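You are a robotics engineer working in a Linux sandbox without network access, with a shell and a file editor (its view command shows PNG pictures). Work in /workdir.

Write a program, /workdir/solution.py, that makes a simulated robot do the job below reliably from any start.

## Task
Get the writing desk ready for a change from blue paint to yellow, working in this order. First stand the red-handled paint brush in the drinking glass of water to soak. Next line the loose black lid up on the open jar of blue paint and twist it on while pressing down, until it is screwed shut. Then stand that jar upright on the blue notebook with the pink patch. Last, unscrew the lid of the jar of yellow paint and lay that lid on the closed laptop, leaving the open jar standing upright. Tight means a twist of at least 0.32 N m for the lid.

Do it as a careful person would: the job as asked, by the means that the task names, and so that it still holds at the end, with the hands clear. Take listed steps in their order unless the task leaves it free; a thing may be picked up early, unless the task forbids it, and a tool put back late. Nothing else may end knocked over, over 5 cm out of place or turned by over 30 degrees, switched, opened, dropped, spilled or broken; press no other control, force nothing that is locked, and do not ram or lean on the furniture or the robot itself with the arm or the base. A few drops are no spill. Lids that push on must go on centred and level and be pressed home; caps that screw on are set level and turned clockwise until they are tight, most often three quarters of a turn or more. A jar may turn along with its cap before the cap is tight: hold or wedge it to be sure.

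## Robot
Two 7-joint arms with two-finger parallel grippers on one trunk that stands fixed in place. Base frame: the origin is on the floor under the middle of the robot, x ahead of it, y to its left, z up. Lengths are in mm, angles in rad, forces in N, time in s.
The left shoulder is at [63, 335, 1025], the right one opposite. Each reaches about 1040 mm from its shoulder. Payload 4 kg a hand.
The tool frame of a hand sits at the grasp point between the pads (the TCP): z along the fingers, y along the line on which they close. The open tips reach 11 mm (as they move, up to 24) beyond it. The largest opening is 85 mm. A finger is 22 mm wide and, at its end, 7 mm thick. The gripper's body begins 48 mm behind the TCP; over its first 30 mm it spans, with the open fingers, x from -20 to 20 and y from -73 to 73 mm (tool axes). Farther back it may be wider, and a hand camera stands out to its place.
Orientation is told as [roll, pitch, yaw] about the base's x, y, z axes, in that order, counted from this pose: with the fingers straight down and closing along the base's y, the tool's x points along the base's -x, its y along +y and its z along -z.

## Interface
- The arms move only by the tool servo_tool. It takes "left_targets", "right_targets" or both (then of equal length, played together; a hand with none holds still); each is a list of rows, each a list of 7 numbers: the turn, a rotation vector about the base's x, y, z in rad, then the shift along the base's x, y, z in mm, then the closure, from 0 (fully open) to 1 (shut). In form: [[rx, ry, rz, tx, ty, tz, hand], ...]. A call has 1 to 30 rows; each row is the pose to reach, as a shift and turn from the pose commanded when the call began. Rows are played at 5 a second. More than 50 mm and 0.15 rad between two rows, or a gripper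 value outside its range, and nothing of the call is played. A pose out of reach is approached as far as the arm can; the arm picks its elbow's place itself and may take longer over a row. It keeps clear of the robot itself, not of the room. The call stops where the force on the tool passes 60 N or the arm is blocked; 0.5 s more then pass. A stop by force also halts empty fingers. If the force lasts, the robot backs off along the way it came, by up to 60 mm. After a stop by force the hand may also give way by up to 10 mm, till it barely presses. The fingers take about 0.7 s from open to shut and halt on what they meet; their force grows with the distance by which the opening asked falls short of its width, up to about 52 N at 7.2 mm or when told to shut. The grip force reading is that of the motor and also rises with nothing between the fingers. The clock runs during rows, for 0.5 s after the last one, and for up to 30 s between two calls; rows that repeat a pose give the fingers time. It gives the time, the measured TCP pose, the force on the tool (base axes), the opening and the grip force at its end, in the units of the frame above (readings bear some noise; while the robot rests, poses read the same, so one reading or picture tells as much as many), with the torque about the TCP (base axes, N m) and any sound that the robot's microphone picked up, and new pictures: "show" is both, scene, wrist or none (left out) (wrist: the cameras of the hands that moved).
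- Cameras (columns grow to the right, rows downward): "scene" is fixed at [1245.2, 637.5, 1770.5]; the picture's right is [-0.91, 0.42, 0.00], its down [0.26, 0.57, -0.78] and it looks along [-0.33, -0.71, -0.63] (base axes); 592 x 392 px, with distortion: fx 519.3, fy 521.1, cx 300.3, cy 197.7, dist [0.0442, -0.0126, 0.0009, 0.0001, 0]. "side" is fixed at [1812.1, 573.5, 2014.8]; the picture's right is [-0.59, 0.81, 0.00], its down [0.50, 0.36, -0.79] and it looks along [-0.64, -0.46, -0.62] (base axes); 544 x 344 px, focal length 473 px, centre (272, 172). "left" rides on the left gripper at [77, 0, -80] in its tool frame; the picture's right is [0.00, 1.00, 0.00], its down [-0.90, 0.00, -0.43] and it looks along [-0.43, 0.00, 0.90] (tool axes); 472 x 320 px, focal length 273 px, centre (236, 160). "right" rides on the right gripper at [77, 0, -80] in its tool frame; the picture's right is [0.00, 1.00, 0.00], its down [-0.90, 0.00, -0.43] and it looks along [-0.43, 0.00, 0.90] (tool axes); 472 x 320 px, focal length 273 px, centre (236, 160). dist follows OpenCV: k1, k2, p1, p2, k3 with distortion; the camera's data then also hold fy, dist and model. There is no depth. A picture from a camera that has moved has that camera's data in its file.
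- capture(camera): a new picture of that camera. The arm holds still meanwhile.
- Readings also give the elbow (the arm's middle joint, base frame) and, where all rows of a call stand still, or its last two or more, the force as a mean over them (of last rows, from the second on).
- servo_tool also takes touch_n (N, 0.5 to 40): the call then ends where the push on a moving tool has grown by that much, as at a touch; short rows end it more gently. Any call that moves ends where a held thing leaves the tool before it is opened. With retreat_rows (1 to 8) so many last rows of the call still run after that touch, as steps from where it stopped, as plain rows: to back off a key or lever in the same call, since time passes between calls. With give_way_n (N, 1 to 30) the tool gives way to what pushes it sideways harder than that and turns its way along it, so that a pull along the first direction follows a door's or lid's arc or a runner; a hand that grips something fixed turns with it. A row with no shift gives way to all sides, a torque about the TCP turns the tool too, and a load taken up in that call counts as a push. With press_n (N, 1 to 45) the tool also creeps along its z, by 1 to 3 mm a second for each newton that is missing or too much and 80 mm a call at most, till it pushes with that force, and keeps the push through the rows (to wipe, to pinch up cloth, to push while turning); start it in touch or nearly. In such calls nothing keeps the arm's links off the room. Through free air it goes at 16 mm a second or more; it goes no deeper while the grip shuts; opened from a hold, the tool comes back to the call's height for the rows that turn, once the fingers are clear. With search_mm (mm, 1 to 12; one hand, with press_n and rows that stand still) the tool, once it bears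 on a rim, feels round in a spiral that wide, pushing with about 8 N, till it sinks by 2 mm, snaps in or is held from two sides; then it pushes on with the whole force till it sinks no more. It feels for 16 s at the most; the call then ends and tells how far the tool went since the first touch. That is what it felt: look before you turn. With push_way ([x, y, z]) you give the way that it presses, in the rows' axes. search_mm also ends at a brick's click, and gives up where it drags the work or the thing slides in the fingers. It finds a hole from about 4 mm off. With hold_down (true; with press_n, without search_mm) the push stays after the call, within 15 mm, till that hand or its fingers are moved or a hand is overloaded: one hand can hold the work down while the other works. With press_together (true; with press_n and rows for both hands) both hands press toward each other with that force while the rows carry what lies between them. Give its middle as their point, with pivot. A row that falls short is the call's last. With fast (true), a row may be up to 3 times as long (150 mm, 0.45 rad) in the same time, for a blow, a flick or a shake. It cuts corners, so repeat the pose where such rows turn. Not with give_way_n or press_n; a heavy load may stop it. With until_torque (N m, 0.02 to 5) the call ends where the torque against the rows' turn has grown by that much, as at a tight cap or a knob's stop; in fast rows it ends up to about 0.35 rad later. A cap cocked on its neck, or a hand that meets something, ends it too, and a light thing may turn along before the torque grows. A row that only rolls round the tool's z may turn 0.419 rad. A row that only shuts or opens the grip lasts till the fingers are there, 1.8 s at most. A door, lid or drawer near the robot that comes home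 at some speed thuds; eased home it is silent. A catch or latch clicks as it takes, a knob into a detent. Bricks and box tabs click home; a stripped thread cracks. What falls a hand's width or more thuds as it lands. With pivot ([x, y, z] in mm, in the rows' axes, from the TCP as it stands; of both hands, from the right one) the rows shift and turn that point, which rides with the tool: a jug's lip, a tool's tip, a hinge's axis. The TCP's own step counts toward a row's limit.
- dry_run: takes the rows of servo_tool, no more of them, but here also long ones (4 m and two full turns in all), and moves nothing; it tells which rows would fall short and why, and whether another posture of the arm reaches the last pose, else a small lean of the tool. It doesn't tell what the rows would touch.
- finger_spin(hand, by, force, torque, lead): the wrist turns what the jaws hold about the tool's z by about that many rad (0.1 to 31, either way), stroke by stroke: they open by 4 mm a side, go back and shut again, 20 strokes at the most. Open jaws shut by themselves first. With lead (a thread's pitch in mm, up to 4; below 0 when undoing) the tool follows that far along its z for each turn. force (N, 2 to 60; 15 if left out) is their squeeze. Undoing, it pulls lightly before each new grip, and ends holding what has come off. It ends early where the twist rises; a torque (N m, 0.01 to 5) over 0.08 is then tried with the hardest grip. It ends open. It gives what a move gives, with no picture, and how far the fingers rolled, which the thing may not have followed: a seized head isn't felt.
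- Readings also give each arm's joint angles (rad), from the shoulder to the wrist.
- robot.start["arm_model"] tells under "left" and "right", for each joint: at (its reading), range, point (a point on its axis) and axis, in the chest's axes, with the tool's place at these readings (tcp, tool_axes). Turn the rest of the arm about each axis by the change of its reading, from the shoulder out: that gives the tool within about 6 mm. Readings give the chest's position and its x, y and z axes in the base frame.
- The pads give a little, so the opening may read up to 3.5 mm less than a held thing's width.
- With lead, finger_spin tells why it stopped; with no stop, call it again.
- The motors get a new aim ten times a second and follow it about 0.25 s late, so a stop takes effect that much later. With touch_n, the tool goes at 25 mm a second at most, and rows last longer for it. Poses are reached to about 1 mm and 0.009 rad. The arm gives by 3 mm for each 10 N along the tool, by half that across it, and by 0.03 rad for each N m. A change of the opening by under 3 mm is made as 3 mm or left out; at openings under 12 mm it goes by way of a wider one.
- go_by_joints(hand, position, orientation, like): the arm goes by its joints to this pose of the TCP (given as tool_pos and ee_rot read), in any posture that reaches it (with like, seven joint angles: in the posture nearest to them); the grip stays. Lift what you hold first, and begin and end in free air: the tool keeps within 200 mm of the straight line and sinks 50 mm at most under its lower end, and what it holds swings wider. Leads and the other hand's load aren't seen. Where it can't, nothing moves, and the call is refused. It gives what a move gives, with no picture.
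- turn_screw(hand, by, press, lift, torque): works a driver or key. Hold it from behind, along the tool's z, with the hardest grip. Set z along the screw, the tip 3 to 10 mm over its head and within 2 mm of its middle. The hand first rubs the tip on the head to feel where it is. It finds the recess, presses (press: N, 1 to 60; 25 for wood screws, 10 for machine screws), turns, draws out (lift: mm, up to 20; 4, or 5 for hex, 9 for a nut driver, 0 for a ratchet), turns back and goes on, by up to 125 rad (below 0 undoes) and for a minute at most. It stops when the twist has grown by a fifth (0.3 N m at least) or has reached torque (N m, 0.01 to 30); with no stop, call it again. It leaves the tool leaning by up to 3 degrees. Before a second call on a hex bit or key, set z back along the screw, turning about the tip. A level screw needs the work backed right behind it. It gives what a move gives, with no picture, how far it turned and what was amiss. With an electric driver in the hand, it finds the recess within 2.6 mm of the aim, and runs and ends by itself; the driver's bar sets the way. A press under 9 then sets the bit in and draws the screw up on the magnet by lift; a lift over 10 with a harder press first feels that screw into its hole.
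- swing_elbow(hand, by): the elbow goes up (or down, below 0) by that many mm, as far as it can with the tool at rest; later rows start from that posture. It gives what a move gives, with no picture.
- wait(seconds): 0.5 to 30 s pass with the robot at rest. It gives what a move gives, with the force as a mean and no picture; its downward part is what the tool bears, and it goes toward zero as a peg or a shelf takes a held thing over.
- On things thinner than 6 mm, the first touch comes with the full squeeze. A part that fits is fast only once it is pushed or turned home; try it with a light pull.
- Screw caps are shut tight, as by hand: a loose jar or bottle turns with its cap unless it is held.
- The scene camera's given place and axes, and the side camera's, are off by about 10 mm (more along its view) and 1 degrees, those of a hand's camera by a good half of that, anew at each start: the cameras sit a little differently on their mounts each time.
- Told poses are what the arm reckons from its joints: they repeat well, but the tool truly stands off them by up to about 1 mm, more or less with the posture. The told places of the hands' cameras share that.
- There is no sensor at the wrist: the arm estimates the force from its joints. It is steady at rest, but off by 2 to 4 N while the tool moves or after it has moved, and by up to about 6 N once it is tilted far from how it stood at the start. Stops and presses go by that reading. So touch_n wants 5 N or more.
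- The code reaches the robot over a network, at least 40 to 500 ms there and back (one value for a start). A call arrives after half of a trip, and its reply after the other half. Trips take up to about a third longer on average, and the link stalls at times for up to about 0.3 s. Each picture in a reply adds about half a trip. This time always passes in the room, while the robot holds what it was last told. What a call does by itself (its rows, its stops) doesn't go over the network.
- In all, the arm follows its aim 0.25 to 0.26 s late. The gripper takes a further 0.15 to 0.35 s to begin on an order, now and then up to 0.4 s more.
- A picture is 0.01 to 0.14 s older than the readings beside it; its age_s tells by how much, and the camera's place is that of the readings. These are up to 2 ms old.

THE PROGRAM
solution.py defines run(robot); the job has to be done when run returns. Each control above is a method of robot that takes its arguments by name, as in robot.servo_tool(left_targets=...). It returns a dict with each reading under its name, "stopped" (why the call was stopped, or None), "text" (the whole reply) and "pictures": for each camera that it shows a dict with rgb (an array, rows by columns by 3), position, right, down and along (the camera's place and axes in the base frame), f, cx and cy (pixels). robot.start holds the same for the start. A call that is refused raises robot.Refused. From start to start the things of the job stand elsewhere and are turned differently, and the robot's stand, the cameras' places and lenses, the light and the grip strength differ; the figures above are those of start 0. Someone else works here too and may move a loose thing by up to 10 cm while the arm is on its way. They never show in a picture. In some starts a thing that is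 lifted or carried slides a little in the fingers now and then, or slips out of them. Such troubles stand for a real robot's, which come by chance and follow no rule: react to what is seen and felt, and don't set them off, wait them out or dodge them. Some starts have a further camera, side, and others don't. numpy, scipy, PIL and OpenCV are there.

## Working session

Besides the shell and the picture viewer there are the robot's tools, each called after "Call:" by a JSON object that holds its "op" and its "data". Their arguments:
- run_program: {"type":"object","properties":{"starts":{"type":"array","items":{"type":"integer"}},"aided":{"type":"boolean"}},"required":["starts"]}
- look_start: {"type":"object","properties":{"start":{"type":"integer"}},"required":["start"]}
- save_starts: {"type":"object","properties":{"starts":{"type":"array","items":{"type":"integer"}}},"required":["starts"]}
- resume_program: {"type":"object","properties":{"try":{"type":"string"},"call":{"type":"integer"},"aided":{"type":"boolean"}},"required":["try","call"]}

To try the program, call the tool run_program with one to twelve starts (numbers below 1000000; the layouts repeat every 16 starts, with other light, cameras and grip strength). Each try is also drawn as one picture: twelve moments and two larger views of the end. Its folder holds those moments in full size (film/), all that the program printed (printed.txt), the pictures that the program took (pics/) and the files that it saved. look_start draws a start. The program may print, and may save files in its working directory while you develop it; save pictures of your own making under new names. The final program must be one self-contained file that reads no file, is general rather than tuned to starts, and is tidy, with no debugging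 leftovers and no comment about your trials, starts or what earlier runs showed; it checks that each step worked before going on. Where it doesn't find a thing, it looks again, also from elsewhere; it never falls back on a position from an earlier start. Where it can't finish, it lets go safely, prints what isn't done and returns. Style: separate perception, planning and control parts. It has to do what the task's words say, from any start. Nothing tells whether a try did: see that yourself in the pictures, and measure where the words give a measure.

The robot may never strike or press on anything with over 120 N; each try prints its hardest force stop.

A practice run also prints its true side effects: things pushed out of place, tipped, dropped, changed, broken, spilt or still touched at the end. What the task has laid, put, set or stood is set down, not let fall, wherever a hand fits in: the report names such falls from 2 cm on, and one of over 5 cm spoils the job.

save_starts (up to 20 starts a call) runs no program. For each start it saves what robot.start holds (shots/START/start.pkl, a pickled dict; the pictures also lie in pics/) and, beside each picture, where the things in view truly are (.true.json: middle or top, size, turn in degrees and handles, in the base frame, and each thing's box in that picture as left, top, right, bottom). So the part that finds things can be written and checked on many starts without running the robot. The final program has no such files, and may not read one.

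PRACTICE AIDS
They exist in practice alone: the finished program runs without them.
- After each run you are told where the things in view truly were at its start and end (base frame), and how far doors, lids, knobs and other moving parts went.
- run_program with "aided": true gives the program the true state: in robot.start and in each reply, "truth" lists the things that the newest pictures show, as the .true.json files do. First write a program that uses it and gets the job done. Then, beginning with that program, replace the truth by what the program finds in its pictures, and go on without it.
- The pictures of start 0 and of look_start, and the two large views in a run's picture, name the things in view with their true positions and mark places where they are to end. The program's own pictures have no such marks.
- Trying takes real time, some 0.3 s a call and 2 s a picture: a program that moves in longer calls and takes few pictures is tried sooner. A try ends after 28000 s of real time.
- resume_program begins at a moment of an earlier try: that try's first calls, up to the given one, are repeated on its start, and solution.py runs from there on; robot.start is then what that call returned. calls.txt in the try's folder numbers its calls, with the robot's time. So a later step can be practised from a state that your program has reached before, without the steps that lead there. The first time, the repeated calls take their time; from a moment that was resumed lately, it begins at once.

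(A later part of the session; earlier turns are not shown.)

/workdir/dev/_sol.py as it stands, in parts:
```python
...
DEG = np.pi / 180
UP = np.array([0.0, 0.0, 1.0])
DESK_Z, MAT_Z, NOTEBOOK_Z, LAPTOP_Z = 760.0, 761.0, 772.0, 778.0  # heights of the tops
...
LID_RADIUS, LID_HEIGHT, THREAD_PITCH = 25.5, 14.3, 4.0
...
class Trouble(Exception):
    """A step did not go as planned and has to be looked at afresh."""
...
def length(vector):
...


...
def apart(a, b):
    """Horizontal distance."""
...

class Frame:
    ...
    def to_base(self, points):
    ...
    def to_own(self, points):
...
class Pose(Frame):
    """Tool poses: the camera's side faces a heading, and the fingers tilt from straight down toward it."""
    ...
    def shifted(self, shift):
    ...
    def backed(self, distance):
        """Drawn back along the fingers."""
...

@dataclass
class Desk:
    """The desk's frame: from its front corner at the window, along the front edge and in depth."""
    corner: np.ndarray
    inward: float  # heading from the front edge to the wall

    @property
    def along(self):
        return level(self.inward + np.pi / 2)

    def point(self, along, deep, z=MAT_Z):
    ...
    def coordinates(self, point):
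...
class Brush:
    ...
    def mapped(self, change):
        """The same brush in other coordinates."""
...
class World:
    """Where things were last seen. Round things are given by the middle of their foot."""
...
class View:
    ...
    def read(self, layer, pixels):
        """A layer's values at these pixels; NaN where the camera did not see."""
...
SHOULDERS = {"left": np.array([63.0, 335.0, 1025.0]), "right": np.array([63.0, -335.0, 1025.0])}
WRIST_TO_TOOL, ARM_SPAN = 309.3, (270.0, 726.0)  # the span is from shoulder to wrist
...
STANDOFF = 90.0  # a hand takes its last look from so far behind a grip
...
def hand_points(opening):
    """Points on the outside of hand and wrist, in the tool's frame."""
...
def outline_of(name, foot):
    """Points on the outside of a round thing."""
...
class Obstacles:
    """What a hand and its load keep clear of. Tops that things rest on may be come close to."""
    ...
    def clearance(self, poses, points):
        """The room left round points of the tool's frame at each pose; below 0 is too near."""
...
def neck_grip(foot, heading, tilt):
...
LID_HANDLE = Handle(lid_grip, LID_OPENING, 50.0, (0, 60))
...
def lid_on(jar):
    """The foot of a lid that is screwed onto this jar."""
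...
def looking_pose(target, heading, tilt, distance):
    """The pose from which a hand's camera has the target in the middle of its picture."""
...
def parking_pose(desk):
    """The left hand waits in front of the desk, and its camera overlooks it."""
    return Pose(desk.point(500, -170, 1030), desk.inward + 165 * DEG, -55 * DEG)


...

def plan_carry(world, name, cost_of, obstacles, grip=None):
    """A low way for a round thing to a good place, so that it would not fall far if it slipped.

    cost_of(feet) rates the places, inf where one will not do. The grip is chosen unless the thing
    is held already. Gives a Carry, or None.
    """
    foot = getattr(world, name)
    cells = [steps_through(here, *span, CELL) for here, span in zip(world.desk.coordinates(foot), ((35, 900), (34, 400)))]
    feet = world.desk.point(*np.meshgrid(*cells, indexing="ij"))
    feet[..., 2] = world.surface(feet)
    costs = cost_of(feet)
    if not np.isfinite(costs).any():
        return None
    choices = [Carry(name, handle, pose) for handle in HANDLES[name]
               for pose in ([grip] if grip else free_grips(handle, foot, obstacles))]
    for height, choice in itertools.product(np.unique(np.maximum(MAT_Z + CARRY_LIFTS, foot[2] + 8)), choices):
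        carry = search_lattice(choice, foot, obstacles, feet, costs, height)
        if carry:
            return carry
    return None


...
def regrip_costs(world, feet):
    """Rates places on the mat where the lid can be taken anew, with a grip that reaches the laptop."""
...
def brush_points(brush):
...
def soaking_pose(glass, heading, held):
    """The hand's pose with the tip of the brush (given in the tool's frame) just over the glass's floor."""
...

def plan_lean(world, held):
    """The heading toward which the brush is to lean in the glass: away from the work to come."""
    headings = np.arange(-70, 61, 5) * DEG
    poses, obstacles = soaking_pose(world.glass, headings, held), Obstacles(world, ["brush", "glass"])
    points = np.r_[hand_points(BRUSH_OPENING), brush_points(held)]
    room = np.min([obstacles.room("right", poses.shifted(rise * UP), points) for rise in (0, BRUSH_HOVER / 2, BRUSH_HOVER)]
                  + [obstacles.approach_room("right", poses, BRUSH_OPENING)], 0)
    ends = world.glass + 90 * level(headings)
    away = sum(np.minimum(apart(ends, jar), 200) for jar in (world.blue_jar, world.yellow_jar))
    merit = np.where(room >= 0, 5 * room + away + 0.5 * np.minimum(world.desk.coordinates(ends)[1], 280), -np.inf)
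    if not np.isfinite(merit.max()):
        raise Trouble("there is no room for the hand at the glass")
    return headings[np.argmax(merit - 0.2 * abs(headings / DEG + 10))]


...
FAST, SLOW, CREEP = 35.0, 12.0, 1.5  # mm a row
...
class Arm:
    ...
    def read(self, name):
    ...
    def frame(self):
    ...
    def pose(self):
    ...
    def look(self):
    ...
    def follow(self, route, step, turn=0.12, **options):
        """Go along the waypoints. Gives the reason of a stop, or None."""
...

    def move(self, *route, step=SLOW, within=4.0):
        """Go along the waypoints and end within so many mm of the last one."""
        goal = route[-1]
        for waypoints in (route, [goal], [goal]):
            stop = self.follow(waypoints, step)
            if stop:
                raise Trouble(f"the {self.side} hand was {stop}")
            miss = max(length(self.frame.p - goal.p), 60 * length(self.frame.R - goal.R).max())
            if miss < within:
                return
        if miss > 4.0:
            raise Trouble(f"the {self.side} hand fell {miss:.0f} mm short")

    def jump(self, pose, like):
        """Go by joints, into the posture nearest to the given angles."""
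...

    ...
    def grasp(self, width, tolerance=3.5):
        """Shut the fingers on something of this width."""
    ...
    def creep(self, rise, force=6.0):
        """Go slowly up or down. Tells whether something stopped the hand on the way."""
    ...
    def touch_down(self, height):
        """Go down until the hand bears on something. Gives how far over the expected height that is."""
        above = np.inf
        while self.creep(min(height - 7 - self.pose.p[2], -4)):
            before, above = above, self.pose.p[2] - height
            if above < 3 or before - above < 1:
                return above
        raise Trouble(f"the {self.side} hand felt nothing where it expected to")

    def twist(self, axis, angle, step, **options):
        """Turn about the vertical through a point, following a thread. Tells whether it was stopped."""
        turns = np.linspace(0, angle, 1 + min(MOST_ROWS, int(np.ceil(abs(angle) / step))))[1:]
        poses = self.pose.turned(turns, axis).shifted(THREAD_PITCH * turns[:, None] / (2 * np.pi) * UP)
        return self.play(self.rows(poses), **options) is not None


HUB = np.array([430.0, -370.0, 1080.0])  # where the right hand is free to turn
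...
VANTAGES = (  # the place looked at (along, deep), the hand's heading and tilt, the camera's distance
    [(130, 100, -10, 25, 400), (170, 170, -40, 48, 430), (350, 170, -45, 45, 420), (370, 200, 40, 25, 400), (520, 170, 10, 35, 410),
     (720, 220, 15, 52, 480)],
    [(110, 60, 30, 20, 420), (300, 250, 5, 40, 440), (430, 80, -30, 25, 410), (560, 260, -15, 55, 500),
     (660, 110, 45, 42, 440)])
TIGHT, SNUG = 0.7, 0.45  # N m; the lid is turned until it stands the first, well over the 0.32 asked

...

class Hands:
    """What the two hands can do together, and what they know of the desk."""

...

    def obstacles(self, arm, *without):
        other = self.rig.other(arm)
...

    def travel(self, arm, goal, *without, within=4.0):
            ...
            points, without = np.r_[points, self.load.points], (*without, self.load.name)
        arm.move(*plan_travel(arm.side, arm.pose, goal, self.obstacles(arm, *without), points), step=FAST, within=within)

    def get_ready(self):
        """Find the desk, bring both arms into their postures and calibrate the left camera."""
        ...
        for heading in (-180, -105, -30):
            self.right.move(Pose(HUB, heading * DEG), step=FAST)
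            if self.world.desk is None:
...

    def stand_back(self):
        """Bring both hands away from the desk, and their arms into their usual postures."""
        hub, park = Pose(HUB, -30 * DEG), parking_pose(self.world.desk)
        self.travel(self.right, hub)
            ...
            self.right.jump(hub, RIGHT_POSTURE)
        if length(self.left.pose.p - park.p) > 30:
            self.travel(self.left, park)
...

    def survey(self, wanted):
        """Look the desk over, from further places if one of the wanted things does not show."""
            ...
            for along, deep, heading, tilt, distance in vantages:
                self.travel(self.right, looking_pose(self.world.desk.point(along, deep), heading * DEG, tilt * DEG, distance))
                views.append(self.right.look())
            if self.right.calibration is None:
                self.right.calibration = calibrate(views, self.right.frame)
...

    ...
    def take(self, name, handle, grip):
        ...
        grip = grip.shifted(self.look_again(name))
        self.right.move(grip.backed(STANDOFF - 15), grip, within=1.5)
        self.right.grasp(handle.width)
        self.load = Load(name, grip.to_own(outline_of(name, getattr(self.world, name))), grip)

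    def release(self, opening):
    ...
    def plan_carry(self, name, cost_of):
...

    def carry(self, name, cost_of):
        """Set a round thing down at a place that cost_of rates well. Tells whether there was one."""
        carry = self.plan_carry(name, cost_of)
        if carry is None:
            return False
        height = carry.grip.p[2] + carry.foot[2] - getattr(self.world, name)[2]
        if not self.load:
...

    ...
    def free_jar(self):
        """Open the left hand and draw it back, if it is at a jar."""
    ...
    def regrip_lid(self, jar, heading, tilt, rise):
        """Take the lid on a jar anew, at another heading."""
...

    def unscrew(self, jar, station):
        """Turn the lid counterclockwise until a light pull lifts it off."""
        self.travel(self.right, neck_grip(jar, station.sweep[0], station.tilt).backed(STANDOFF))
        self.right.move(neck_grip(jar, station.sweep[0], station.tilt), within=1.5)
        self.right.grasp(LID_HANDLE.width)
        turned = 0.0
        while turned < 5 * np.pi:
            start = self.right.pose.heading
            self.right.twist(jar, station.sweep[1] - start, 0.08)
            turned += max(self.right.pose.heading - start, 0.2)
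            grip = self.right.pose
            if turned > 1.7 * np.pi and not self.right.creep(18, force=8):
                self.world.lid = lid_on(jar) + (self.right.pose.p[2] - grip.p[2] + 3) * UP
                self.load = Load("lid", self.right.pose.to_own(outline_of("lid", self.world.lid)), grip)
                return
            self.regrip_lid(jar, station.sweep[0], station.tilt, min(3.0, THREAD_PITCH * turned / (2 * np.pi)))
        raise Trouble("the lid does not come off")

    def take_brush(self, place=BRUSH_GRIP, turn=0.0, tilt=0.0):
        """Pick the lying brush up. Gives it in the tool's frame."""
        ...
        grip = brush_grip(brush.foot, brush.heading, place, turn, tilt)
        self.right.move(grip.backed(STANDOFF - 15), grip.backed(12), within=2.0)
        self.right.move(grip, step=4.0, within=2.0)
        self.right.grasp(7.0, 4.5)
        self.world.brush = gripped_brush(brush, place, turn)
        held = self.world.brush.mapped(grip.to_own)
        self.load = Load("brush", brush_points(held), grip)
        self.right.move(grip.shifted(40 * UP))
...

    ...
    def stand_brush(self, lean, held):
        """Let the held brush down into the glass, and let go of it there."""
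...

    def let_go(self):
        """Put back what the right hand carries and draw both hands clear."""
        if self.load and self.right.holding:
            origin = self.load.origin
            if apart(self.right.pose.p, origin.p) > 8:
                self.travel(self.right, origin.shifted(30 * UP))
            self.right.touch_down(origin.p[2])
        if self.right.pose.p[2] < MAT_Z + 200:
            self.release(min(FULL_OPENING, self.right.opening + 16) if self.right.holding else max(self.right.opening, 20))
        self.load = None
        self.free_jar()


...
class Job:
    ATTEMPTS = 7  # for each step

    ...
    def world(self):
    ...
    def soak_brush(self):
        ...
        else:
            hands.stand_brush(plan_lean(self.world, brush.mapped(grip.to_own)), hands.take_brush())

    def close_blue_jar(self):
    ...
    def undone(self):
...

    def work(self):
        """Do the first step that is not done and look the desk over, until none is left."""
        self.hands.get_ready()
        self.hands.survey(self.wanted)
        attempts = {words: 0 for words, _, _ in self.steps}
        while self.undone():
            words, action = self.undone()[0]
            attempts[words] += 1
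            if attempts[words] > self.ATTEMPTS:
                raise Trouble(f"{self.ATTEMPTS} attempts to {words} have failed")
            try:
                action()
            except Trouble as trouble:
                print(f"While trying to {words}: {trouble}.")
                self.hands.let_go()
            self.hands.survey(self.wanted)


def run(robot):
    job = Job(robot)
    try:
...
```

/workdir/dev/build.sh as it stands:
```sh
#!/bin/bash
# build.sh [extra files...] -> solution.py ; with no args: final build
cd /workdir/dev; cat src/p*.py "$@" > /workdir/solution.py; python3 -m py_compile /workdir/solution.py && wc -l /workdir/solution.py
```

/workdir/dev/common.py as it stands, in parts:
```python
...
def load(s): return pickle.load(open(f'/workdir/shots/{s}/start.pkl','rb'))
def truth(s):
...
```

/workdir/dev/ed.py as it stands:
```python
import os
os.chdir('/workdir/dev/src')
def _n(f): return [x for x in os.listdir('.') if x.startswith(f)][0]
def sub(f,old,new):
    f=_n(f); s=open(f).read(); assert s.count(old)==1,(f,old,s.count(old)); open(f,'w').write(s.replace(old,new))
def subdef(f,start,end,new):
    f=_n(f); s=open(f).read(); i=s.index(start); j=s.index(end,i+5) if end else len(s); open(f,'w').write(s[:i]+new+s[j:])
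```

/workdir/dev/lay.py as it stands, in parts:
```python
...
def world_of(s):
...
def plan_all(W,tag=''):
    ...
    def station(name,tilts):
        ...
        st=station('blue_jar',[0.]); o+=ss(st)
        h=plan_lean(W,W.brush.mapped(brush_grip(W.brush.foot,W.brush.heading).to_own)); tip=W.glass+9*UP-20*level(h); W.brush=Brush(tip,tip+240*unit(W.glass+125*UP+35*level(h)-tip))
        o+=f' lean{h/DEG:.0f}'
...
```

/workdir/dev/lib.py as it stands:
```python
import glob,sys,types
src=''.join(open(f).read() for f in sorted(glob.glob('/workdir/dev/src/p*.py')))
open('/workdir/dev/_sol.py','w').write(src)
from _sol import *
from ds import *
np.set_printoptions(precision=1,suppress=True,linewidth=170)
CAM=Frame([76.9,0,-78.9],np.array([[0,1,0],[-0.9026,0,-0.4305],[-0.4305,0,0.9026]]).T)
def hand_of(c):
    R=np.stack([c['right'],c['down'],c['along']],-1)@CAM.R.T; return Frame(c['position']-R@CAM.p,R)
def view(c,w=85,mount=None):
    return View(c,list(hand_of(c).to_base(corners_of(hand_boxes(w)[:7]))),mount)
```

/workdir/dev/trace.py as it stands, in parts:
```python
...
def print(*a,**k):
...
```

View /workdir/view/a.png

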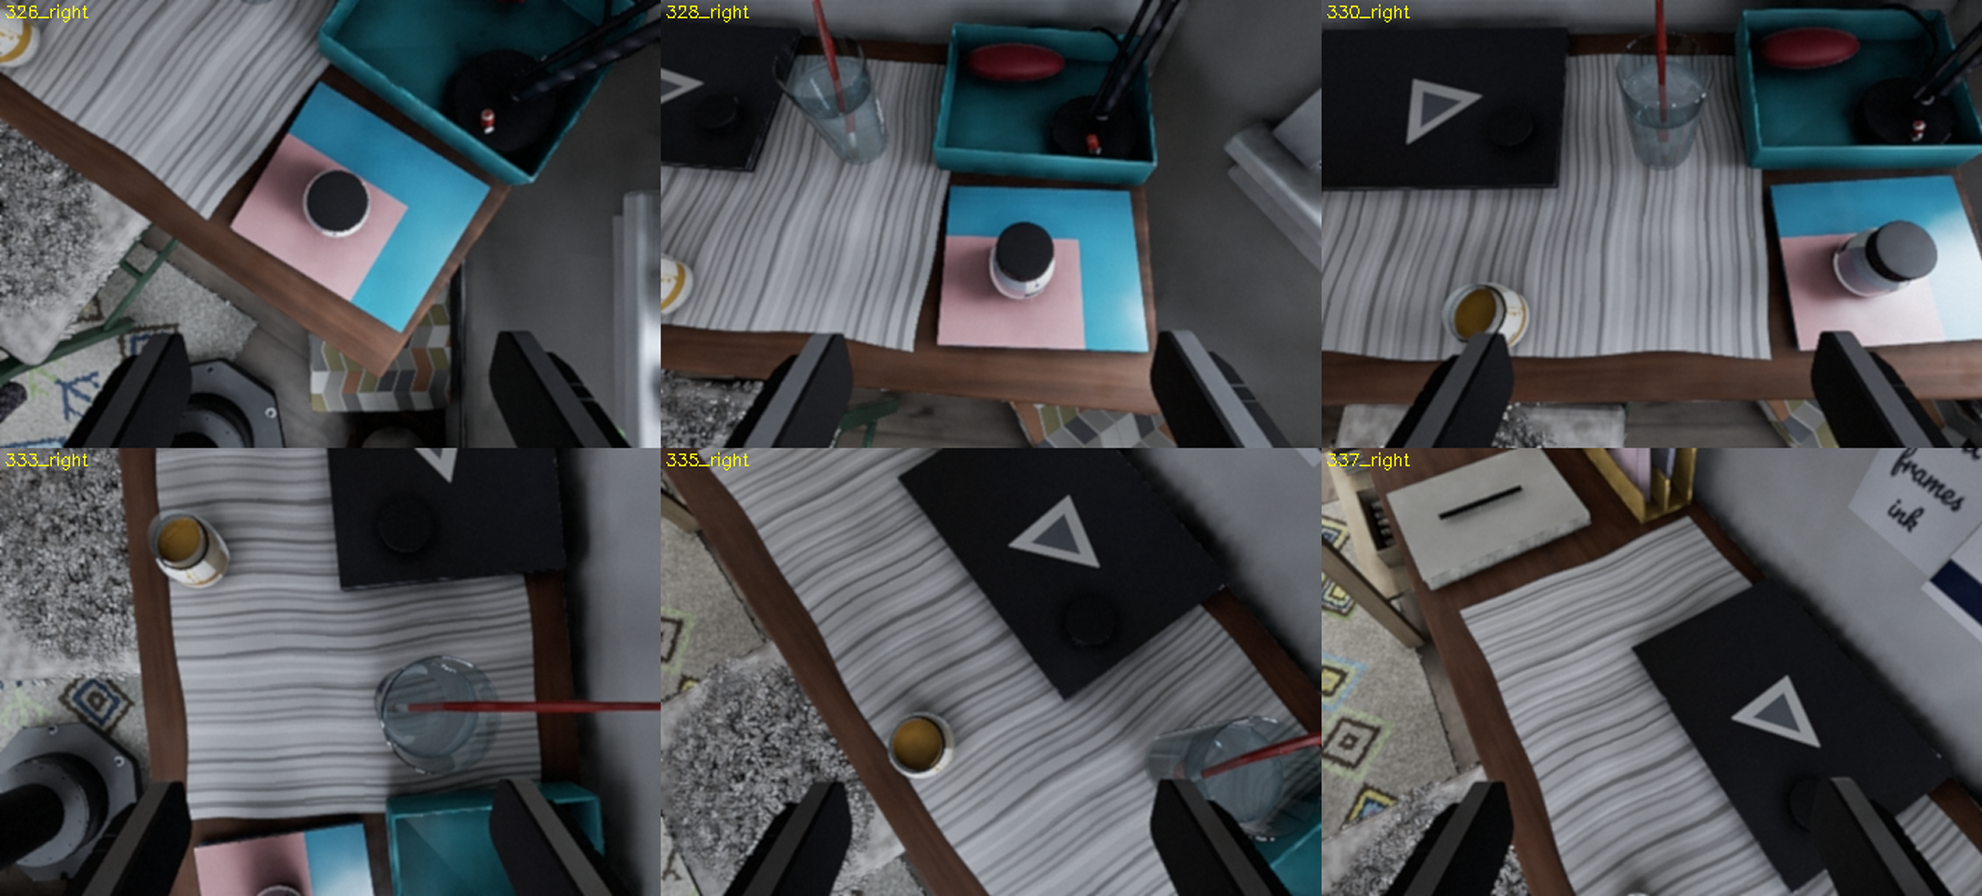

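```bash
cd /workdir/dev; python3 - <<'E'
from lay import *
top=SHOULDERS['right']+420*UP
desks={tuple(world_of(s).desk.corner.round(-1)):world_of(s).desk for s in range(16)}
print(desks.keys())
def show(v):
    a,b,h,t,d=v; o=''
    for D in desks.values():
        P=looking_pose(D.point(a,b),h*DEG,t*DEG,d); w=P.backed(WRIST_TO_TOOL).p
        W=World(D); cl=Obstacles(W,(),(Pose(D.point(590,-170,1030),D.inward+160*DEG,-55*DEG),85)).clearance(P,hand_points(85))
        o+=f' | sing {length(w-top):.0f} span {length(w-SHOULDERS["right"]):.0f} cl {float(cl):.0f}'
    print(v,o)
for vs in VANTAGES:
    for v in vs: show(v)
print()
for v in[(130,100,-10,25,350),(130,110,-10,22,340),(130,130,-5,20,350),(170,170,-40,40,340),(190,170,-35,40,350),(190,190,-30,42,360),(200,200,-30,40,370),(200,200,-25,40,380),(110,90,30,15,360),(110,100,-10,10,370)]: show(v)
for hub in([500,-380,1050],[490,-370,1040]):
    print(length(np.array(hub)+309*UP-top),[float(Obstacles(World(D),(),(parking_pose(D),85)).clearance(Pose(hub,np.arange(-180,-20,10)*DEG),hand_points(85)).min()) for D in desks.values()])
print([ (load(s)['right_tool_pos'],load(s)['left_tool_pos']) for s in range(16)])
E
```

```text
dict_keys([(np.float64(360.0), np.float64(-530.0), np.float64(760.0)), (np.float64(330.0), np.float64(-500.0), np.float64(760.0)), (np.float64(400.0), np.float64(-500.0), np.float64(760.0)), (np.float64(290.0), np.float64(-460.0), np.float64(760.0))])
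(130, 100, -10, 25, 400)  | sing 350 span 456 cl 20 | sing 307 span 423 cl 20 | sing 369 span 470 cl 20 | sing 264 span 393 cl 20
(170, 170, -40, 48, 430)  | sing 312 span 338 cl 20 | sing 295 span 321 cl 20 | sing 347 span 370 cl 20 | sing 284 span 312 cl 20
(350, 170, -45, 45, 420)  | sing 487 span 512 cl 20 | sing 473 span 498 cl 20 | sing 530 span 553 cl 20 | sing 463 span 489 cl 20
(370, 200, 40, 25, 400)  | sing 613 span 679 cl -26 | sing 570 span 640 cl -26 | sing 637 span 701 cl -26 | sing 528 span 603 cl -26
(520, 170, 10, 35, 410)  | sing 544 span 599 cl 20 | sing 512 span 570 cl 20 | sing 580 span 631 cl 20 | sing 482 span 543 cl 20
(720, 220, 15, 52, 480)  | sing 564 span 590 cl 20 | sing 535 span 563 cl 20 | sing 601 span 626 cl 20 | sing 509 span 537 cl 20
(110, 60, 30, 20, 420)  | sing 395 span 518 cl 20 | sing 348 span 482 cl 20 | sing 407 span 527 cl 20 | sing 300 span 449 cl 20
(300, 250, 5, 40, 440)  | sing 436 span 506 cl -19 | sing 392 span 468 cl -19 | sing 453 span 521 cl -19 | sing 348 span 432 cl -19
(430, 80, -30, 25, 410)  | sing 543 span 623 cl 20 | sing 520 span 603 cl 20 | sing 585 span 660 cl 20 | sing 500 span 586 cl 20
(560, 260, -15, 55, 500)  | sing 474 span 500 cl 20 | sing 456 span 483 cl 20 | sing 516 span 539 cl 20 | sing 443 span 470 cl 20
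(660, 110, 45, 42, 440)  | sing 623 span 666 cl 20 | sing 587 span 633 cl 20 | sing 656 span 697 cl 20 | sing 553 span 602 cl 20

(130, 100, -10, 25, 350)  | sing 368 span 423 cl 20 | sing 327 span 388 cl 20 | sing 386 span 438 cl 20 | sing 288 span 355 cl 20
(130, 110, -10, 22, 340)  | sing 402 span 450 cl 20 | sing 360 span 413 cl 20 | sing 420 span 466 cl 20 | sing 319 span 378 cl 20
(130, 130, -5, 20, 350)  | sing 434 span 492 cl 20 | sing 391 span 454 cl 20 | sing 451 span 507 cl 20 | sing 347 span 417 cl 20
(170, 170, -40, 40, 340)  | sing 389 span 368 cl 20 | sing 362 span 340 cl 20 | sing 419 span 399 cl 20 | sing 340 span 316 cl 20
(190, 170, -35, 40, 350)  | sing 381 span 371 cl 20 | sing 353 span 342 cl 20 | sing 410 span 401 cl 20 | sing 330 span 319 cl 20
(190, 190, -30, 42, 360)  | sing 370 span 359 cl 20 | sing 341 span 328 cl 20 | sing 397 span 386 cl 20 | sing 316 span 302 cl 20
(200, 200, -30, 40, 370)  | sing 381 span 392 cl 20 | sing 349 span 362 cl 20 | sing 409 span 419 cl 20 | sing 321 span 334 cl 20
(200, 200, -25, 40, 380)  | sing 367 span 390 cl 20 | sing 333 span 358 cl 20 | sing 393 span 414 cl 20 | sing 303 span 330 cl 20
(110, 90, 30, 15, 360)  | sing 455 span 525 cl 20 | sing 410 span 486 cl 20 | sing 470 span 538 cl 20 | sing 364 span 449 cl 20
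(110, 100, -10, 10, 370)  | sing 482 span 558 cl 0 | sing 438 span 521 cl 0 | sing 502 span 576 cl 0 | sing 393 span 484 cl 0
447.6494163963581 [20.0, 20.0, 20.0, 14.332901000976562]
439.0558051091 [20.0, 20.0, 20.0, 20.0]
[([414.3, -475.9, 1098.0], [543.2, -13.6, 1064.3]), ([430.7, -455.9, 1063.4], [374.8, -34.2, 1009.8]), ([407.6, -476.7, 1095.4], [375.9, -9.8, 1027.6]), ([460.0, -570.4, 1035.0], [376.7, -8.3, 1035.3]), ([476.3, -509.9, 1037.8], [453.4, -76.5, 1066.1]), ([481.8, -518.3, 1051.3], [374.5, -29.6, 1099.3]), ([364.6, -523.7, 1090.7], [374.6, -36.5, 1059.3]), ([439.2, -549.7, 1065.4], [540.6, -55.8, 1072.4]), ([516.7, -539.5, 1032.2], [375.4, -21.1, 1041.8]), ([395.8, -486.4, 1110.4], [455.4, -63.3, 1113.3]), ([386.5, -493.9, 1114.0], [373.4, -46.4, 1097.4]), ([440.3, -593.0, 1056.0], [375.5, -26.5, 1048.6]), ([471.5, -586.4, 1035.4], [375.8, -9.9, 1096.6]), ([486.5, -573.9, 1025.1], [375.8, -23.0, 1040.3]), ([492.3, -568.9, 1017.5], [373.5, -49.4, 1015.5]), ([468.7, -548.9, 1014.8], [375.9, -26.3, 1103.2])]
```

```bash
cd /workdir/dev; cat > vant.py <<'E'
from lay import *
top=SHOULDERS['right']+420*UP
desks={tuple(world_of(s).desk.corner.round(-1)):world_of(s).desk for s in range(16)}
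def show(v):
    a,b,h,t,d=v; r=[]
    for D in desks.values():
        P=looking_pose(D.point(a,b),h*DEG,t*DEG,d); w=P.backed(WRIST_TO_TOOL).p
        W=World(D); cl=Obstacles(W,(),(Pose(D.point(590,-170,1030),D.inward+160*DEG,-55*DEG),85)).clearance(P,hand_points(85))
        r.append((length(w-top),length(w-SHOULDERS["right"]),float(cl)))
    r=np.array(r); c=P.to_base(np.array([77.,0,-80]))
    print(v,'sing %.0f span %.0f..%.0f cl %.0f'%(r[:,0].min(),r[:,1].min(),r[:,1].max(),r[:,2].min()),'tcp z %.0f'%P.p[2],'cam',np.round(D.coordinates(c)),round(c[2]))
if __name__=='__main__':
  for v in[(110,100,-10,15,340),(110,110,-10,15,350),(100,110,0,15,350),(100,110,10,15,350),(110,110,-45,15,350),(130,130,-45,22,350),(150,150,-45,28,350),(150,150,-45,25,360),(170,150,-50,28,370),(160,150,-60,25,370),
         (370,200,40,25,400),(390,170,30,20,400),(400,190,25,20,400),(410,200,30,22,400),(400,200,20,25,400),(110,60,30,20,420),(110,70,30,10,370),(100,60,30,10,380),(300,250,5,40,440),(320,230,-5,35,420),(330,230,-10,35,420),(330,240,-15,35,420)]: show(v)
E
python3 vant.py; python3 - <<'E'
import sys; sys.path.insert(0,'/workdir/dev')
from lay import *
D=world_of(0).desk
for t in truth(0):
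    if 'lamp' in t['name']: print(t['name'],np.round(D.coordinates(np.array(t.get('centre',t.get('top'))))),{k:v for k,v in t.items() if k not in('name','box')})
E
```

```text
(110, 100, -10, 15, 340) sing 354 span 421..512 cl 20 tcp z 998 cam [145. 151.] 1095
(110, 110, -10, 15, 350) sing 360 span 436..526 cl 20 tcp z 1008 cam [146. 162.] 1105
(100, 110, 0, 15, 350) sing 360 span 436..526 cl 20 tcp z 1008 cam [145. 155.] 1105
(100, 110, 10, 15, 350) sing 365 span 440..531 cl 20 tcp z 1008 cam [152. 146.] 1105
(110, 110, -45, 15, 350) sing 368 span 442..533 cl 14 tcp z 1008 cam [110. 174.] 1105
(130, 130, -45, 22, 350) sing 350 span 415..503 cl 20 tcp z 1007 cam [130. 151.] 1110
(150, 150, -45, 28, 350) sing 347 span 395..482 cl 20 tcp z 1004 cam [150. 135.] 1111
(150, 150, -45, 25, 360) sing 356 span 422..510 cl 20 tcp z 1016 cam [150. 153.] 1121
(170, 150, -50, 28, 370) sing 363 span 429..513 cl 20 tcp z 1024 cam [171. 134.] 1131
(160, 150, -60, 25, 370) sing 390 span 461..548 cl 20 tcp z 1026 cam [159. 153.] 1131
(370, 200, 40, 25, 400) sing 528 span 603..701 cl -26 tcp z 1056 cam [373. 200.] 1161
(390, 170, 30, 20, 400) sing 534 span 617..712 cl 20 tcp z 1058 cam [427. 180.] 1159
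(400, 190, 25, 20, 400) sing 551 span 631..726 cl 20 tcp z 1058 cam [436. 203.] 1159
(410, 200, 30, 22, 400) sing 554 span 631..727 cl 6 tcp z 1057 cam [433. 206.] 1160
(400, 200, 20, 25, 400) sing 511 span 588..683 cl 20 tcp z 1056 cam [403. 201.] 1161
(110, 60, 30, 20, 420) sing 300 span 449..527 cl 20 tcp z 1078 cam [149.  70.] 1179
(110, 70, 30, 10, 370) sing 373 span 468..558 cl 20 tcp z 1026 cam [205.  96.] 1118
(100, 60, 30, 10, 380) sing 359 span 466..553 cl 20 tcp z 1035 cam [198.  86.] 1127
(300, 250, 5, 40, 440) sing 348 span 432..521 cl -19 tcp z 1076 cam [215. 179.] 1187
(320, 230, -5, 35, 420) sing 376 span 460..550 cl -0 tcp z 1066 cam [275. 177.] 1175
(330, 230, -10, 35, 420) sing 384 span 467..555 cl 10 tcp z 1066 cam [290. 173.] 1175
(330, 240, -15, 35, 420) sing 395 span 476..564 cl 10 tcp z 1066 cam [295. 180.] 1175
desk lamp arm [ 38. 330.] {'centre': [621.0, -737.0, 1034.0], 'handles': [[635.0, -745.0, 1169.0]], 'moves': 'turns', 'axis': [0.0, 0.0, 1.0], 'pivot': [617.0, -695.0, 814.0], 'now': -0.3, 'shut_open': [-10.0, 80.0]}
desk lamp head [121. 335.] {'centre': [683.0, -682.0, 1223.0], 'handles': [[669.0, -720.0, 1276.0]], 'moves': 'turns', 'axis': [-0.7, 0.71, 0.0], 'pivot': [651.0, -733.0, 1264.0], 'now': 0.0, 'shut_open': [-50.0, 10.0]}
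desk lamp switch [ 69. 267.] {'centre': [598.0, -670.0, 795.0], 'handles': [[601.0, -666.0, 805.0]], 'moves': 'turns', 'axis': [0.71, -0.71, 0.0], 'pivot': [595.0, -673.0, 786.0], 'now': -0.0, 'shut_open': [0.0, 50.0]}
desk lamp [ 65. 298.] {'centre': [617.0, -695.0, 789.0], 'size': [100.0, 100.0, 50.0], 'yaw': 135.0, 'tilt': 0, 'foot_top_z': [764.0, 815.0]}
```

```bash
cd /workdir/dev; cat > /tmp/e.py <<'E'
from ed import *
subdef('p5','HUB = ','TIGHT, SNUG','''HUB = Pose([490.0, -370.0, 1040.0], -30 * DEG)  # where the right hand is free to turn
RIGHT_POSTURE = [0.0, 0.35, 0.0, 1.45, 0.0, 1.35, -0.5]  # at the hub, with shoulder and wrist unwound
LEFT_POSTURE = [0.8, 1.0, 0.3, 1.8, 0.0, -1.0, 2.5]  # with the elbow inward, high over the chair
VANTAGES = (  # the place looked at (along, deep), the hand's heading and tilt, the camera's distance
    [(110, 110, -10, 15, 350), (160, 150, -60, 25, 370), (350, 170, -45, 45, 420), (390, 180, 25, 22, 400),
     (520, 170, 10, 35, 410), (720, 220, 15, 52, 480)],
    [(110, 70, 30, 10, 370), (330, 240, -15, 35, 420), (430, 80, -30, 25, 410), (560, 260, -15, 55, 500),
     (660, 110, 45, 42, 440)])
''')
subdef('p5','@dataclass\nclass Load','class Hands','''@dataclass
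class Load:
    """What the right hand carries: its name, and its foot and outline in the tool's frame."""
    name: str
    foot: np.ndarray
    points: np.ndarray
    origin: Pose = None  # the grip with which it was taken off the desk


''')
sub('p5','self.right.move(Pose(HUB, heading * DEG), step=FAST)','self.right.move(Pose(HUB.p, heading * DEG), step=FAST)')
subdef('p5','        hub, park = ','        if length(self.left.pose.p','''        self.travel(self.right, HUB)
        joints = self.right.read("joint angles")
        if joints[[1, 5]].min() < 0 or abs(joints[[0, 4]]).max() > 1.5:
            self.right.jump(HUB, RIGHT_POSTURE)
        park = parking_pose(self.world.desk)
''')
sub('p5','''                self.travel(self.right, looking_pose(self.world.desk.point(along, deep), heading * DEG, tilt * DEG, distance))
                views.append(self.right.look())
''','''                vantage = looking_pose(self.world.desk.point(along, deep), heading * DEG, tilt * DEG, distance)
                try:
                    self.travel(self.right, vantage)
                except Trouble:
                    self.stand_back()
                views.append(self.right.look())
''')
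sub('p5','''        self.right.move(grip.backed(STANDOFF - 15), grip, within=1.5)
        self.right.grasp(handle.width)
        self.load = Load(name, grip.to_own(outline_of(name, getattr(self.world, name))), grip)
''','''        self.right.approach(grip)
        self.right.grasp(handle.width)
        self.take_up(name, getattr(self.world, name), grip)

    def take_up(self, name, foot, origin=None):
        """Note that the right hand now holds a round thing."""
        hand = self.right.frame
        self.load = Load(name, hand.to_own(foot), hand.to_own(outline_of(name, foot)), origin)
''')
subdef('p5','    def plan_carry(','        if carry is None','''    def carry(self, name, cost_of):
        """Set a round thing down at a place that cost_of rates well. Tells whether there was one."""
        if self.load:
            setattr(self.world, name, self.right.frame.to_base(self.load.foot))
        carry = plan_carry(self.world, name, cost_of, self.obstacles(self.right, name), self.load and self.right.pose)
''')
subdef('p5','    def unscrew(','    def take_brush','''    def unscrew(self, jar, station):
        """Turn the lid counterclockwise until a light pull lifts it off."""
        grip, turned = neck_grip(jar, station.sweep[0], station.tilt), 0.0
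        self.travel(self.right, grip.backed(STANDOFF))
        self.right.approach(grip)
        self.right.grasp(LID_HANDLE.width)
        while 0 < turned < 1.4 * np.pi or self.right.creep(18, force=8):
            if turned > 5 * np.pi:
                raise Trouble("the lid does not come off")
            self.regrip_lid(jar, station.sweep[0], station.tilt, min(3.0, THREAD_PITCH * turned / (2 * np.pi)))
            self.right.twist(jar, station.span, 0.08, until_torque=2.0)
            turned += max(self.right.pose.heading - station.sweep[0], 0.2)
            grip = self.right.pose
        self.take_up("lid", lid_on(jar) + (self.right.pose.p[2] - grip.p[2] + 3) * UP)

''')
sub('p5','''        self.right.move(grip.backed(STANDOFF - 15), grip.backed(12), within=2.0)
        self.right.move(grip, step=4.0, within=2.0)
''','''        self.right.approach(grip)
''')
sub('p5','Load("brush", brush_points(held), grip)','Load("brush", held.tip, brush_points(held), grip)')
subdef('p5','    def let_go(','        if self.right.pose.p[2] < MAT_Z + 200','''    def let_go(self):
        """Set down what the right hand carries and draw both hands clear."""
        if self.load and self.right.holding and self.load.origin is None:
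            self.free_jar()
            self.carry("lid", lambda feet: regrip_costs(self.world, feet))
        elif self.load and self.right.holding:
            origin = self.load.origin
            if apart(self.right.pose.p, origin.p) > 8:
                self.travel(self.right, origin.shifted(30 * UP))
            self.right.touch_down(origin.p[2])
''')
sub('p4','''    def move(self, *route, step=SLOW, within=4.0):''','''    def move(self, *route, step=SLOW, within=4.0, **options):''')
sub('p4','stop = self.follow(waypoints, step)','stop = self.follow(waypoints, step, **options)')
sub('p4','''    def jump(self''','''    def approach(self, grip):
        """Go in to a grip along the fingers, so slowly that they would not strike anything hard."""
        self.move(grip.backed(STANDOFF - 15), grip, step=5.0, within=1.5, touch_n=12)

    def jump(self''')
subdef('p4','        above = np.inf\n','    def twist','''        above = np.inf
        while self.pose.p[2] > height - 9:
            start = self.pose.p[2]
            if self.creep(min(height - 8 - start, -5)):
                before, above = above, self.pose.p[2] - height
                if above < 3 or before - above < 1:
                    return above
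            elif start - self.pose.p[2] < 1:
                break
        raise Trouble(f"the {self.side} hand felt nothing where it expected to")

''')
sub('p3','desk.point(500, -170, 1030), desk.inward + 165 * DEG','desk.point(590, -170, 1030), desk.inward + 158 * DEG')
sub('p3','def plan_lean(world, held):','def plan_lean(world, held, obstacles):')
sub('p3','''    poses, obstacles = soaking_pose(world.glass, headings, held), Obstacles(world, ["brush", "glass"])
''','''    poses = soaking_pose(world.glass, headings, held)
''')
sub('p6','''            hands.stand_brush(plan_lean(self.world, brush.mapped(grip.to_own)), hands.take_brush())
''','''            lean = plan_lean(self.world, brush.mapped(grip.to_own), hands.obstacles(hands.right, "brush", "glass"))
            hands.stand_brush(lean, hands.take_brush())
''')
subdef('p6','    def work(','def run','''    def work(self):
        """Look the desk over and do the first step that is not done, until none is left."""
        self.hands.get_ready()
        attempts = {words: 0 for words, _, _ in self.steps}
        words = self.steps[0][0]
        while attempts[words] < self.ATTEMPTS:
            try:
                self.hands.survey(self.wanted)
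                if not self.undone():
                    return
                words, action = self.undone()[0]
                action()
            except Trouble as trouble:
                print(f"While trying to {words}: {trouble}.")
                self.hands.let_go()
            attempts[words] += 1
        raise Trouble(f"{self.ATTEMPTS} attempts to {words} have failed")


''')
E
python3 /tmp/e.py; sed -i "s/h=plan_lean(W,W.brush.mapped(brush_grip(W.brush.foot,W.brush.heading).to_own))/h=plan_lean(W,W.brush.mapped(brush_grip(W.brush.foot,W.brush.heading).to_own),O('brush','glass'))/" lay.py; ./build.sh trace.py; grep -n "within=4.0" src/*; time python3 lay.py 0 7
```

```text
1688 /workdir/solution.py
src/p4_control.py:81:    def move(self, *route, step=SLOW, within=4.0):
src/p5_skills.py:35:    def travel(self, arm, goal, *without, within=4.0):Traceback (most recent call last):
  File "/tmp/e.py", line 1, in <module>
    from ed import *
ModuleNotFoundError: No module named 'ed'
Traceback (most recent call last):
  File "/workdir/dev/lay.py", line 48, in <module>
    for s in map(int,sys.argv[1:]): plan_all(world_of(s),s)
                                    ~~~~~~~~^^^^^^^^^^^^^^^
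  File "/workdir/dev/lay.py", line 34, in plan_all
    h=plan_lean(W,W.brush.mapped(brush_grip(W.brush.foot,W.brush.heading).to_own),O('brush','glass')); tip=W.glass+9*UP-20*level(h); W.brush=Brush(tip,tip+240*unit(W.glass+125*UP+35*level(h)-tip))
TypeError: plan_lean() takes 2 positional arguments but 3 were given

real	0m37.185s
user	0m36.450s
sys	0m0.716s
```

```bash
cd /workdir/dev; export PYTHONPATH=/workdir/dev; python3 /tmp/e.py; python3 - <<'E'
from ed import *
subdef('p6','    def work(','def run','''    def work(self):
        """Look the desk over and do the first step that is not done, until none is left."""
        self.hands.get_ready()
        for _ in range(self.ROUNDS):
            words = "look the desk over"
            try:
                self.hands.survey(self.wanted)
                if not self.undone():
                    return
                words, action = self.undone()[0]
                action()
            except Trouble as trouble:
                print(f"While trying to {words}: {trouble}.")
                self.hands.let_go()
        raise Trouble("too many attempts have failed")


''')
sub('p6','ATTEMPTS = 7  # for each step','ROUNDS = 16  # of looking and acting; five or six do when all goes well')
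sub('p5',', *without, within=4.0):',', *without):')
sub('p5','step=FAST, within=within)','step=FAST)')
E
./build.sh trace.py; (python3 lay.py 0 1 2 3 4 5 6 7 > /tmp/l1 2>&1 & python3 lay.py 8 9 10 11 12 13 14 15 > /tmp/l2 2>&1; wait); cat /tmp/l1 /tmp/l2
```

```text
1704 /workdir/solution.py
Traceback (most recent call last):
  File "/workdir/dev/lay.py", line 1, in <module>
    from lib import *
  File "/workdir/dev/lib.py", line 4, in <module>
    from _sol import *
  File "/workdir/dev/_sol.py", line 12, in <module>
    import cv2
ModuleNotFoundError: No module named 'cv2'
Traceback (most recent call last):
  File "/workdir/dev/lay.py", line 1, in <module>
    from lib import *
  File "/workdir/dev/lib.py", line 4, in <module>
    from _sol import *
  File "/workdir/dev/_sol.py", line 12, in <module>
    import cv2
ModuleNotFoundError: No module named 'cv2'
```

```bash
cd /workdir/dev; (python3 lay.py 0 1 2 3 4 5 6 7 > /tmp/l1 2>&1 & python3 lay.py 8 9 10 11 12 13 14 15 > /tmp/l2 2>&1; wait); cat /tmp/l1 /tmp/l2
```

```text
0 g(386,153) b(346,297)[fetch jar h-50 t12 z30>(346,59)](H-24 t0 -70..25) lean-45(H-24 t0 -70..25)[shelve jar h25 t8 z16>(122,115)] need42(H0 t6 -20..35)[regrip lid h35 t6 z8>(286,76)][lay lid h-20 t48 z90>(608,314)] in78 81
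1 g(450,202) b(424,299)[fetch neck h-30 t20 z16>(368,75)](H-24 t0 -70..50) lean-30(H-24 t0 -70..50)[shelve jar h-45 t0 z16>(116,117)] need36(H0 t36 -65..5)[lay lid h5 t36 z8>(720,90)] in61 15
2 g(320,257) b(424,112)[fetch jar h25 t0 z16>(424,84)](H12 t0 -70..50) lean-70(H12 t0 -70..50)[shelve jar h10 t0 z16>(116,112)] need36(H0 t36 -65..5)[lay lid h5 t36 z8>(692,132)] in66 15
3 g(441,265) b(421,73)(H24 t0 -70..50) lean-10(H24 t0 -70..50)[shelve jar h0 t0 z16>(127,115)] need42(H0 t6 -65..55)[regrip lid h55 t6 z8>(440,76)][lay lid h20 t36 z30>(720,146)] in46 30
4 g(331,207) b(405,304)[clear lid h20 t0 z16>(126,137)][GLASS glass h-20 t72 z16>(317,165)][fetch jar h-40 t28 z16>(377,66)](H12 t0 -130..-20) lean-50(H12 t0 -130..-20)[shelve jar h-30 t8 z16>(125,136)] need42(H0 t12 -15..35)[regrip lid h35 t12 z8>(440,76)][lay lid h10 t52 z90>(706,160)] in87 51
5 g(331,269) b(334,160)[fetch jar h0 t8 z16>(362,76)](H-12 t0 -70..50) lean-45(H-12 t0 -70..50)[shelve jar h-10 t0 z16>(124,118)] need6(H0 t6 -70..50)[lay lid h50 t6 z8>(496,216)] in42 21
6 g(316,267) b(387,134)[fetch jar h-5 t0 z16>(387,78)](H-12 t0 -70..50) lean-70(H-12 t0 -70..50)[shelve jar h-10 t0 z16>(121,120)] need30(H0 t30 -65..5)[lay lid h5 t30 z8>(650,132)] in59 16
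7 g(319,184) b(362,52)(H12 t0 -70..50) lean-45(H12 t0 -70..50)[shelve jar h-10 t0 z16>(124,122)] need24(H0 t24 -65..10)[lay lid h10 t24 z8>(510,258)] in58 10
8 g(338,201) b(430,150)[fetch jar h-60 t8 z16>(374,80)](H0 t0 -70..50) lean-15(H0 t0 -70..50)[shelve jar h-15 t0 z16>(122,122)] need24(H0 t24 -65..10)[lay lid h10 t24 z8>(608,146)] in46 16
9 g(387,122) b(393,285)[clear lid h-25 t8 z16>(126,137)][fetch jar h-10 t24 z16>(267,75)](H-12 t0 -70..50) lean-40(H-12 t0 -70..50)[shelve jar h-20 t0 z16>(113,117)] need42(H0 t12 -15..35)[regrip lid h35 t12 z8>(286,76)][lay lid h-10 t48 z90>(720,104)] in74 47
10 g(501,281) b(384,153)[fetch jar h-10 t0 z16>(384,83)](H0 t0 -70..50) lean-5(H0 t0 -70..50)[shelve jar h-10 t0 z16>(118,125)] need54(H0 t6 -20..35)[regrip lid h35 t6 z8>(440,90)][lay lid h20 t60 z90>(762,202)] in66 30
11 g(385,141) b(357,277)[fetch jar h-20 t12 z30>(343,67)](H-24 t0 -50..20) lean-55(H-24 t0 -50..20)[shelve jar h-10 t20 z16>(119,123)] need30(H0 t30 -65..0)[lay lid h0 t30 z8>(664,104)] in51 47
12 g(336,278) b(411,86)(H0 t0 -70..50) lean-70(H0 t0 -70..50)[shelve jar h0 t0 z16>(117,114)] need42(H0 t6 -20..35)[regrip lid h35 t6 z8>(440,76)][lay lid h15 t48 z30>(706,216)] in80 24
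13 g(336,281) b(503,165)[fetch jar h-35 t24 z16>(377,81)](H0 t0 -70..50) lean-70(H0 t0 -70..50)[shelve jar h-10 t0 z16>(125,109)] need36(H0 t36 -55..5)[lay lid h5 t36 z8>(650,118)] in55 14
14 g(361,250) b(504,255)[fetch jar h5 t16 z16>(378,87)](H0 t0 -70..50) lean-20(H0 t0 -70..50)[shelve jar h-10 t0 z16>(126,115)] need36(H0 t36 -70..5)[lay lid h5 t36 z8>(692,174)] in54 19
15 g(343,271) b(378,126)[fetch jar h-10 t0 z16>(378,84)](H0 t0 -70..50) lean-35(H0 t0 -70..50)[shelve jar h-10 t0 z16>(126,112)] need36(H0 t36 -55..5)[lay lid h5 t36 z8>(524,286)] in65 15
```

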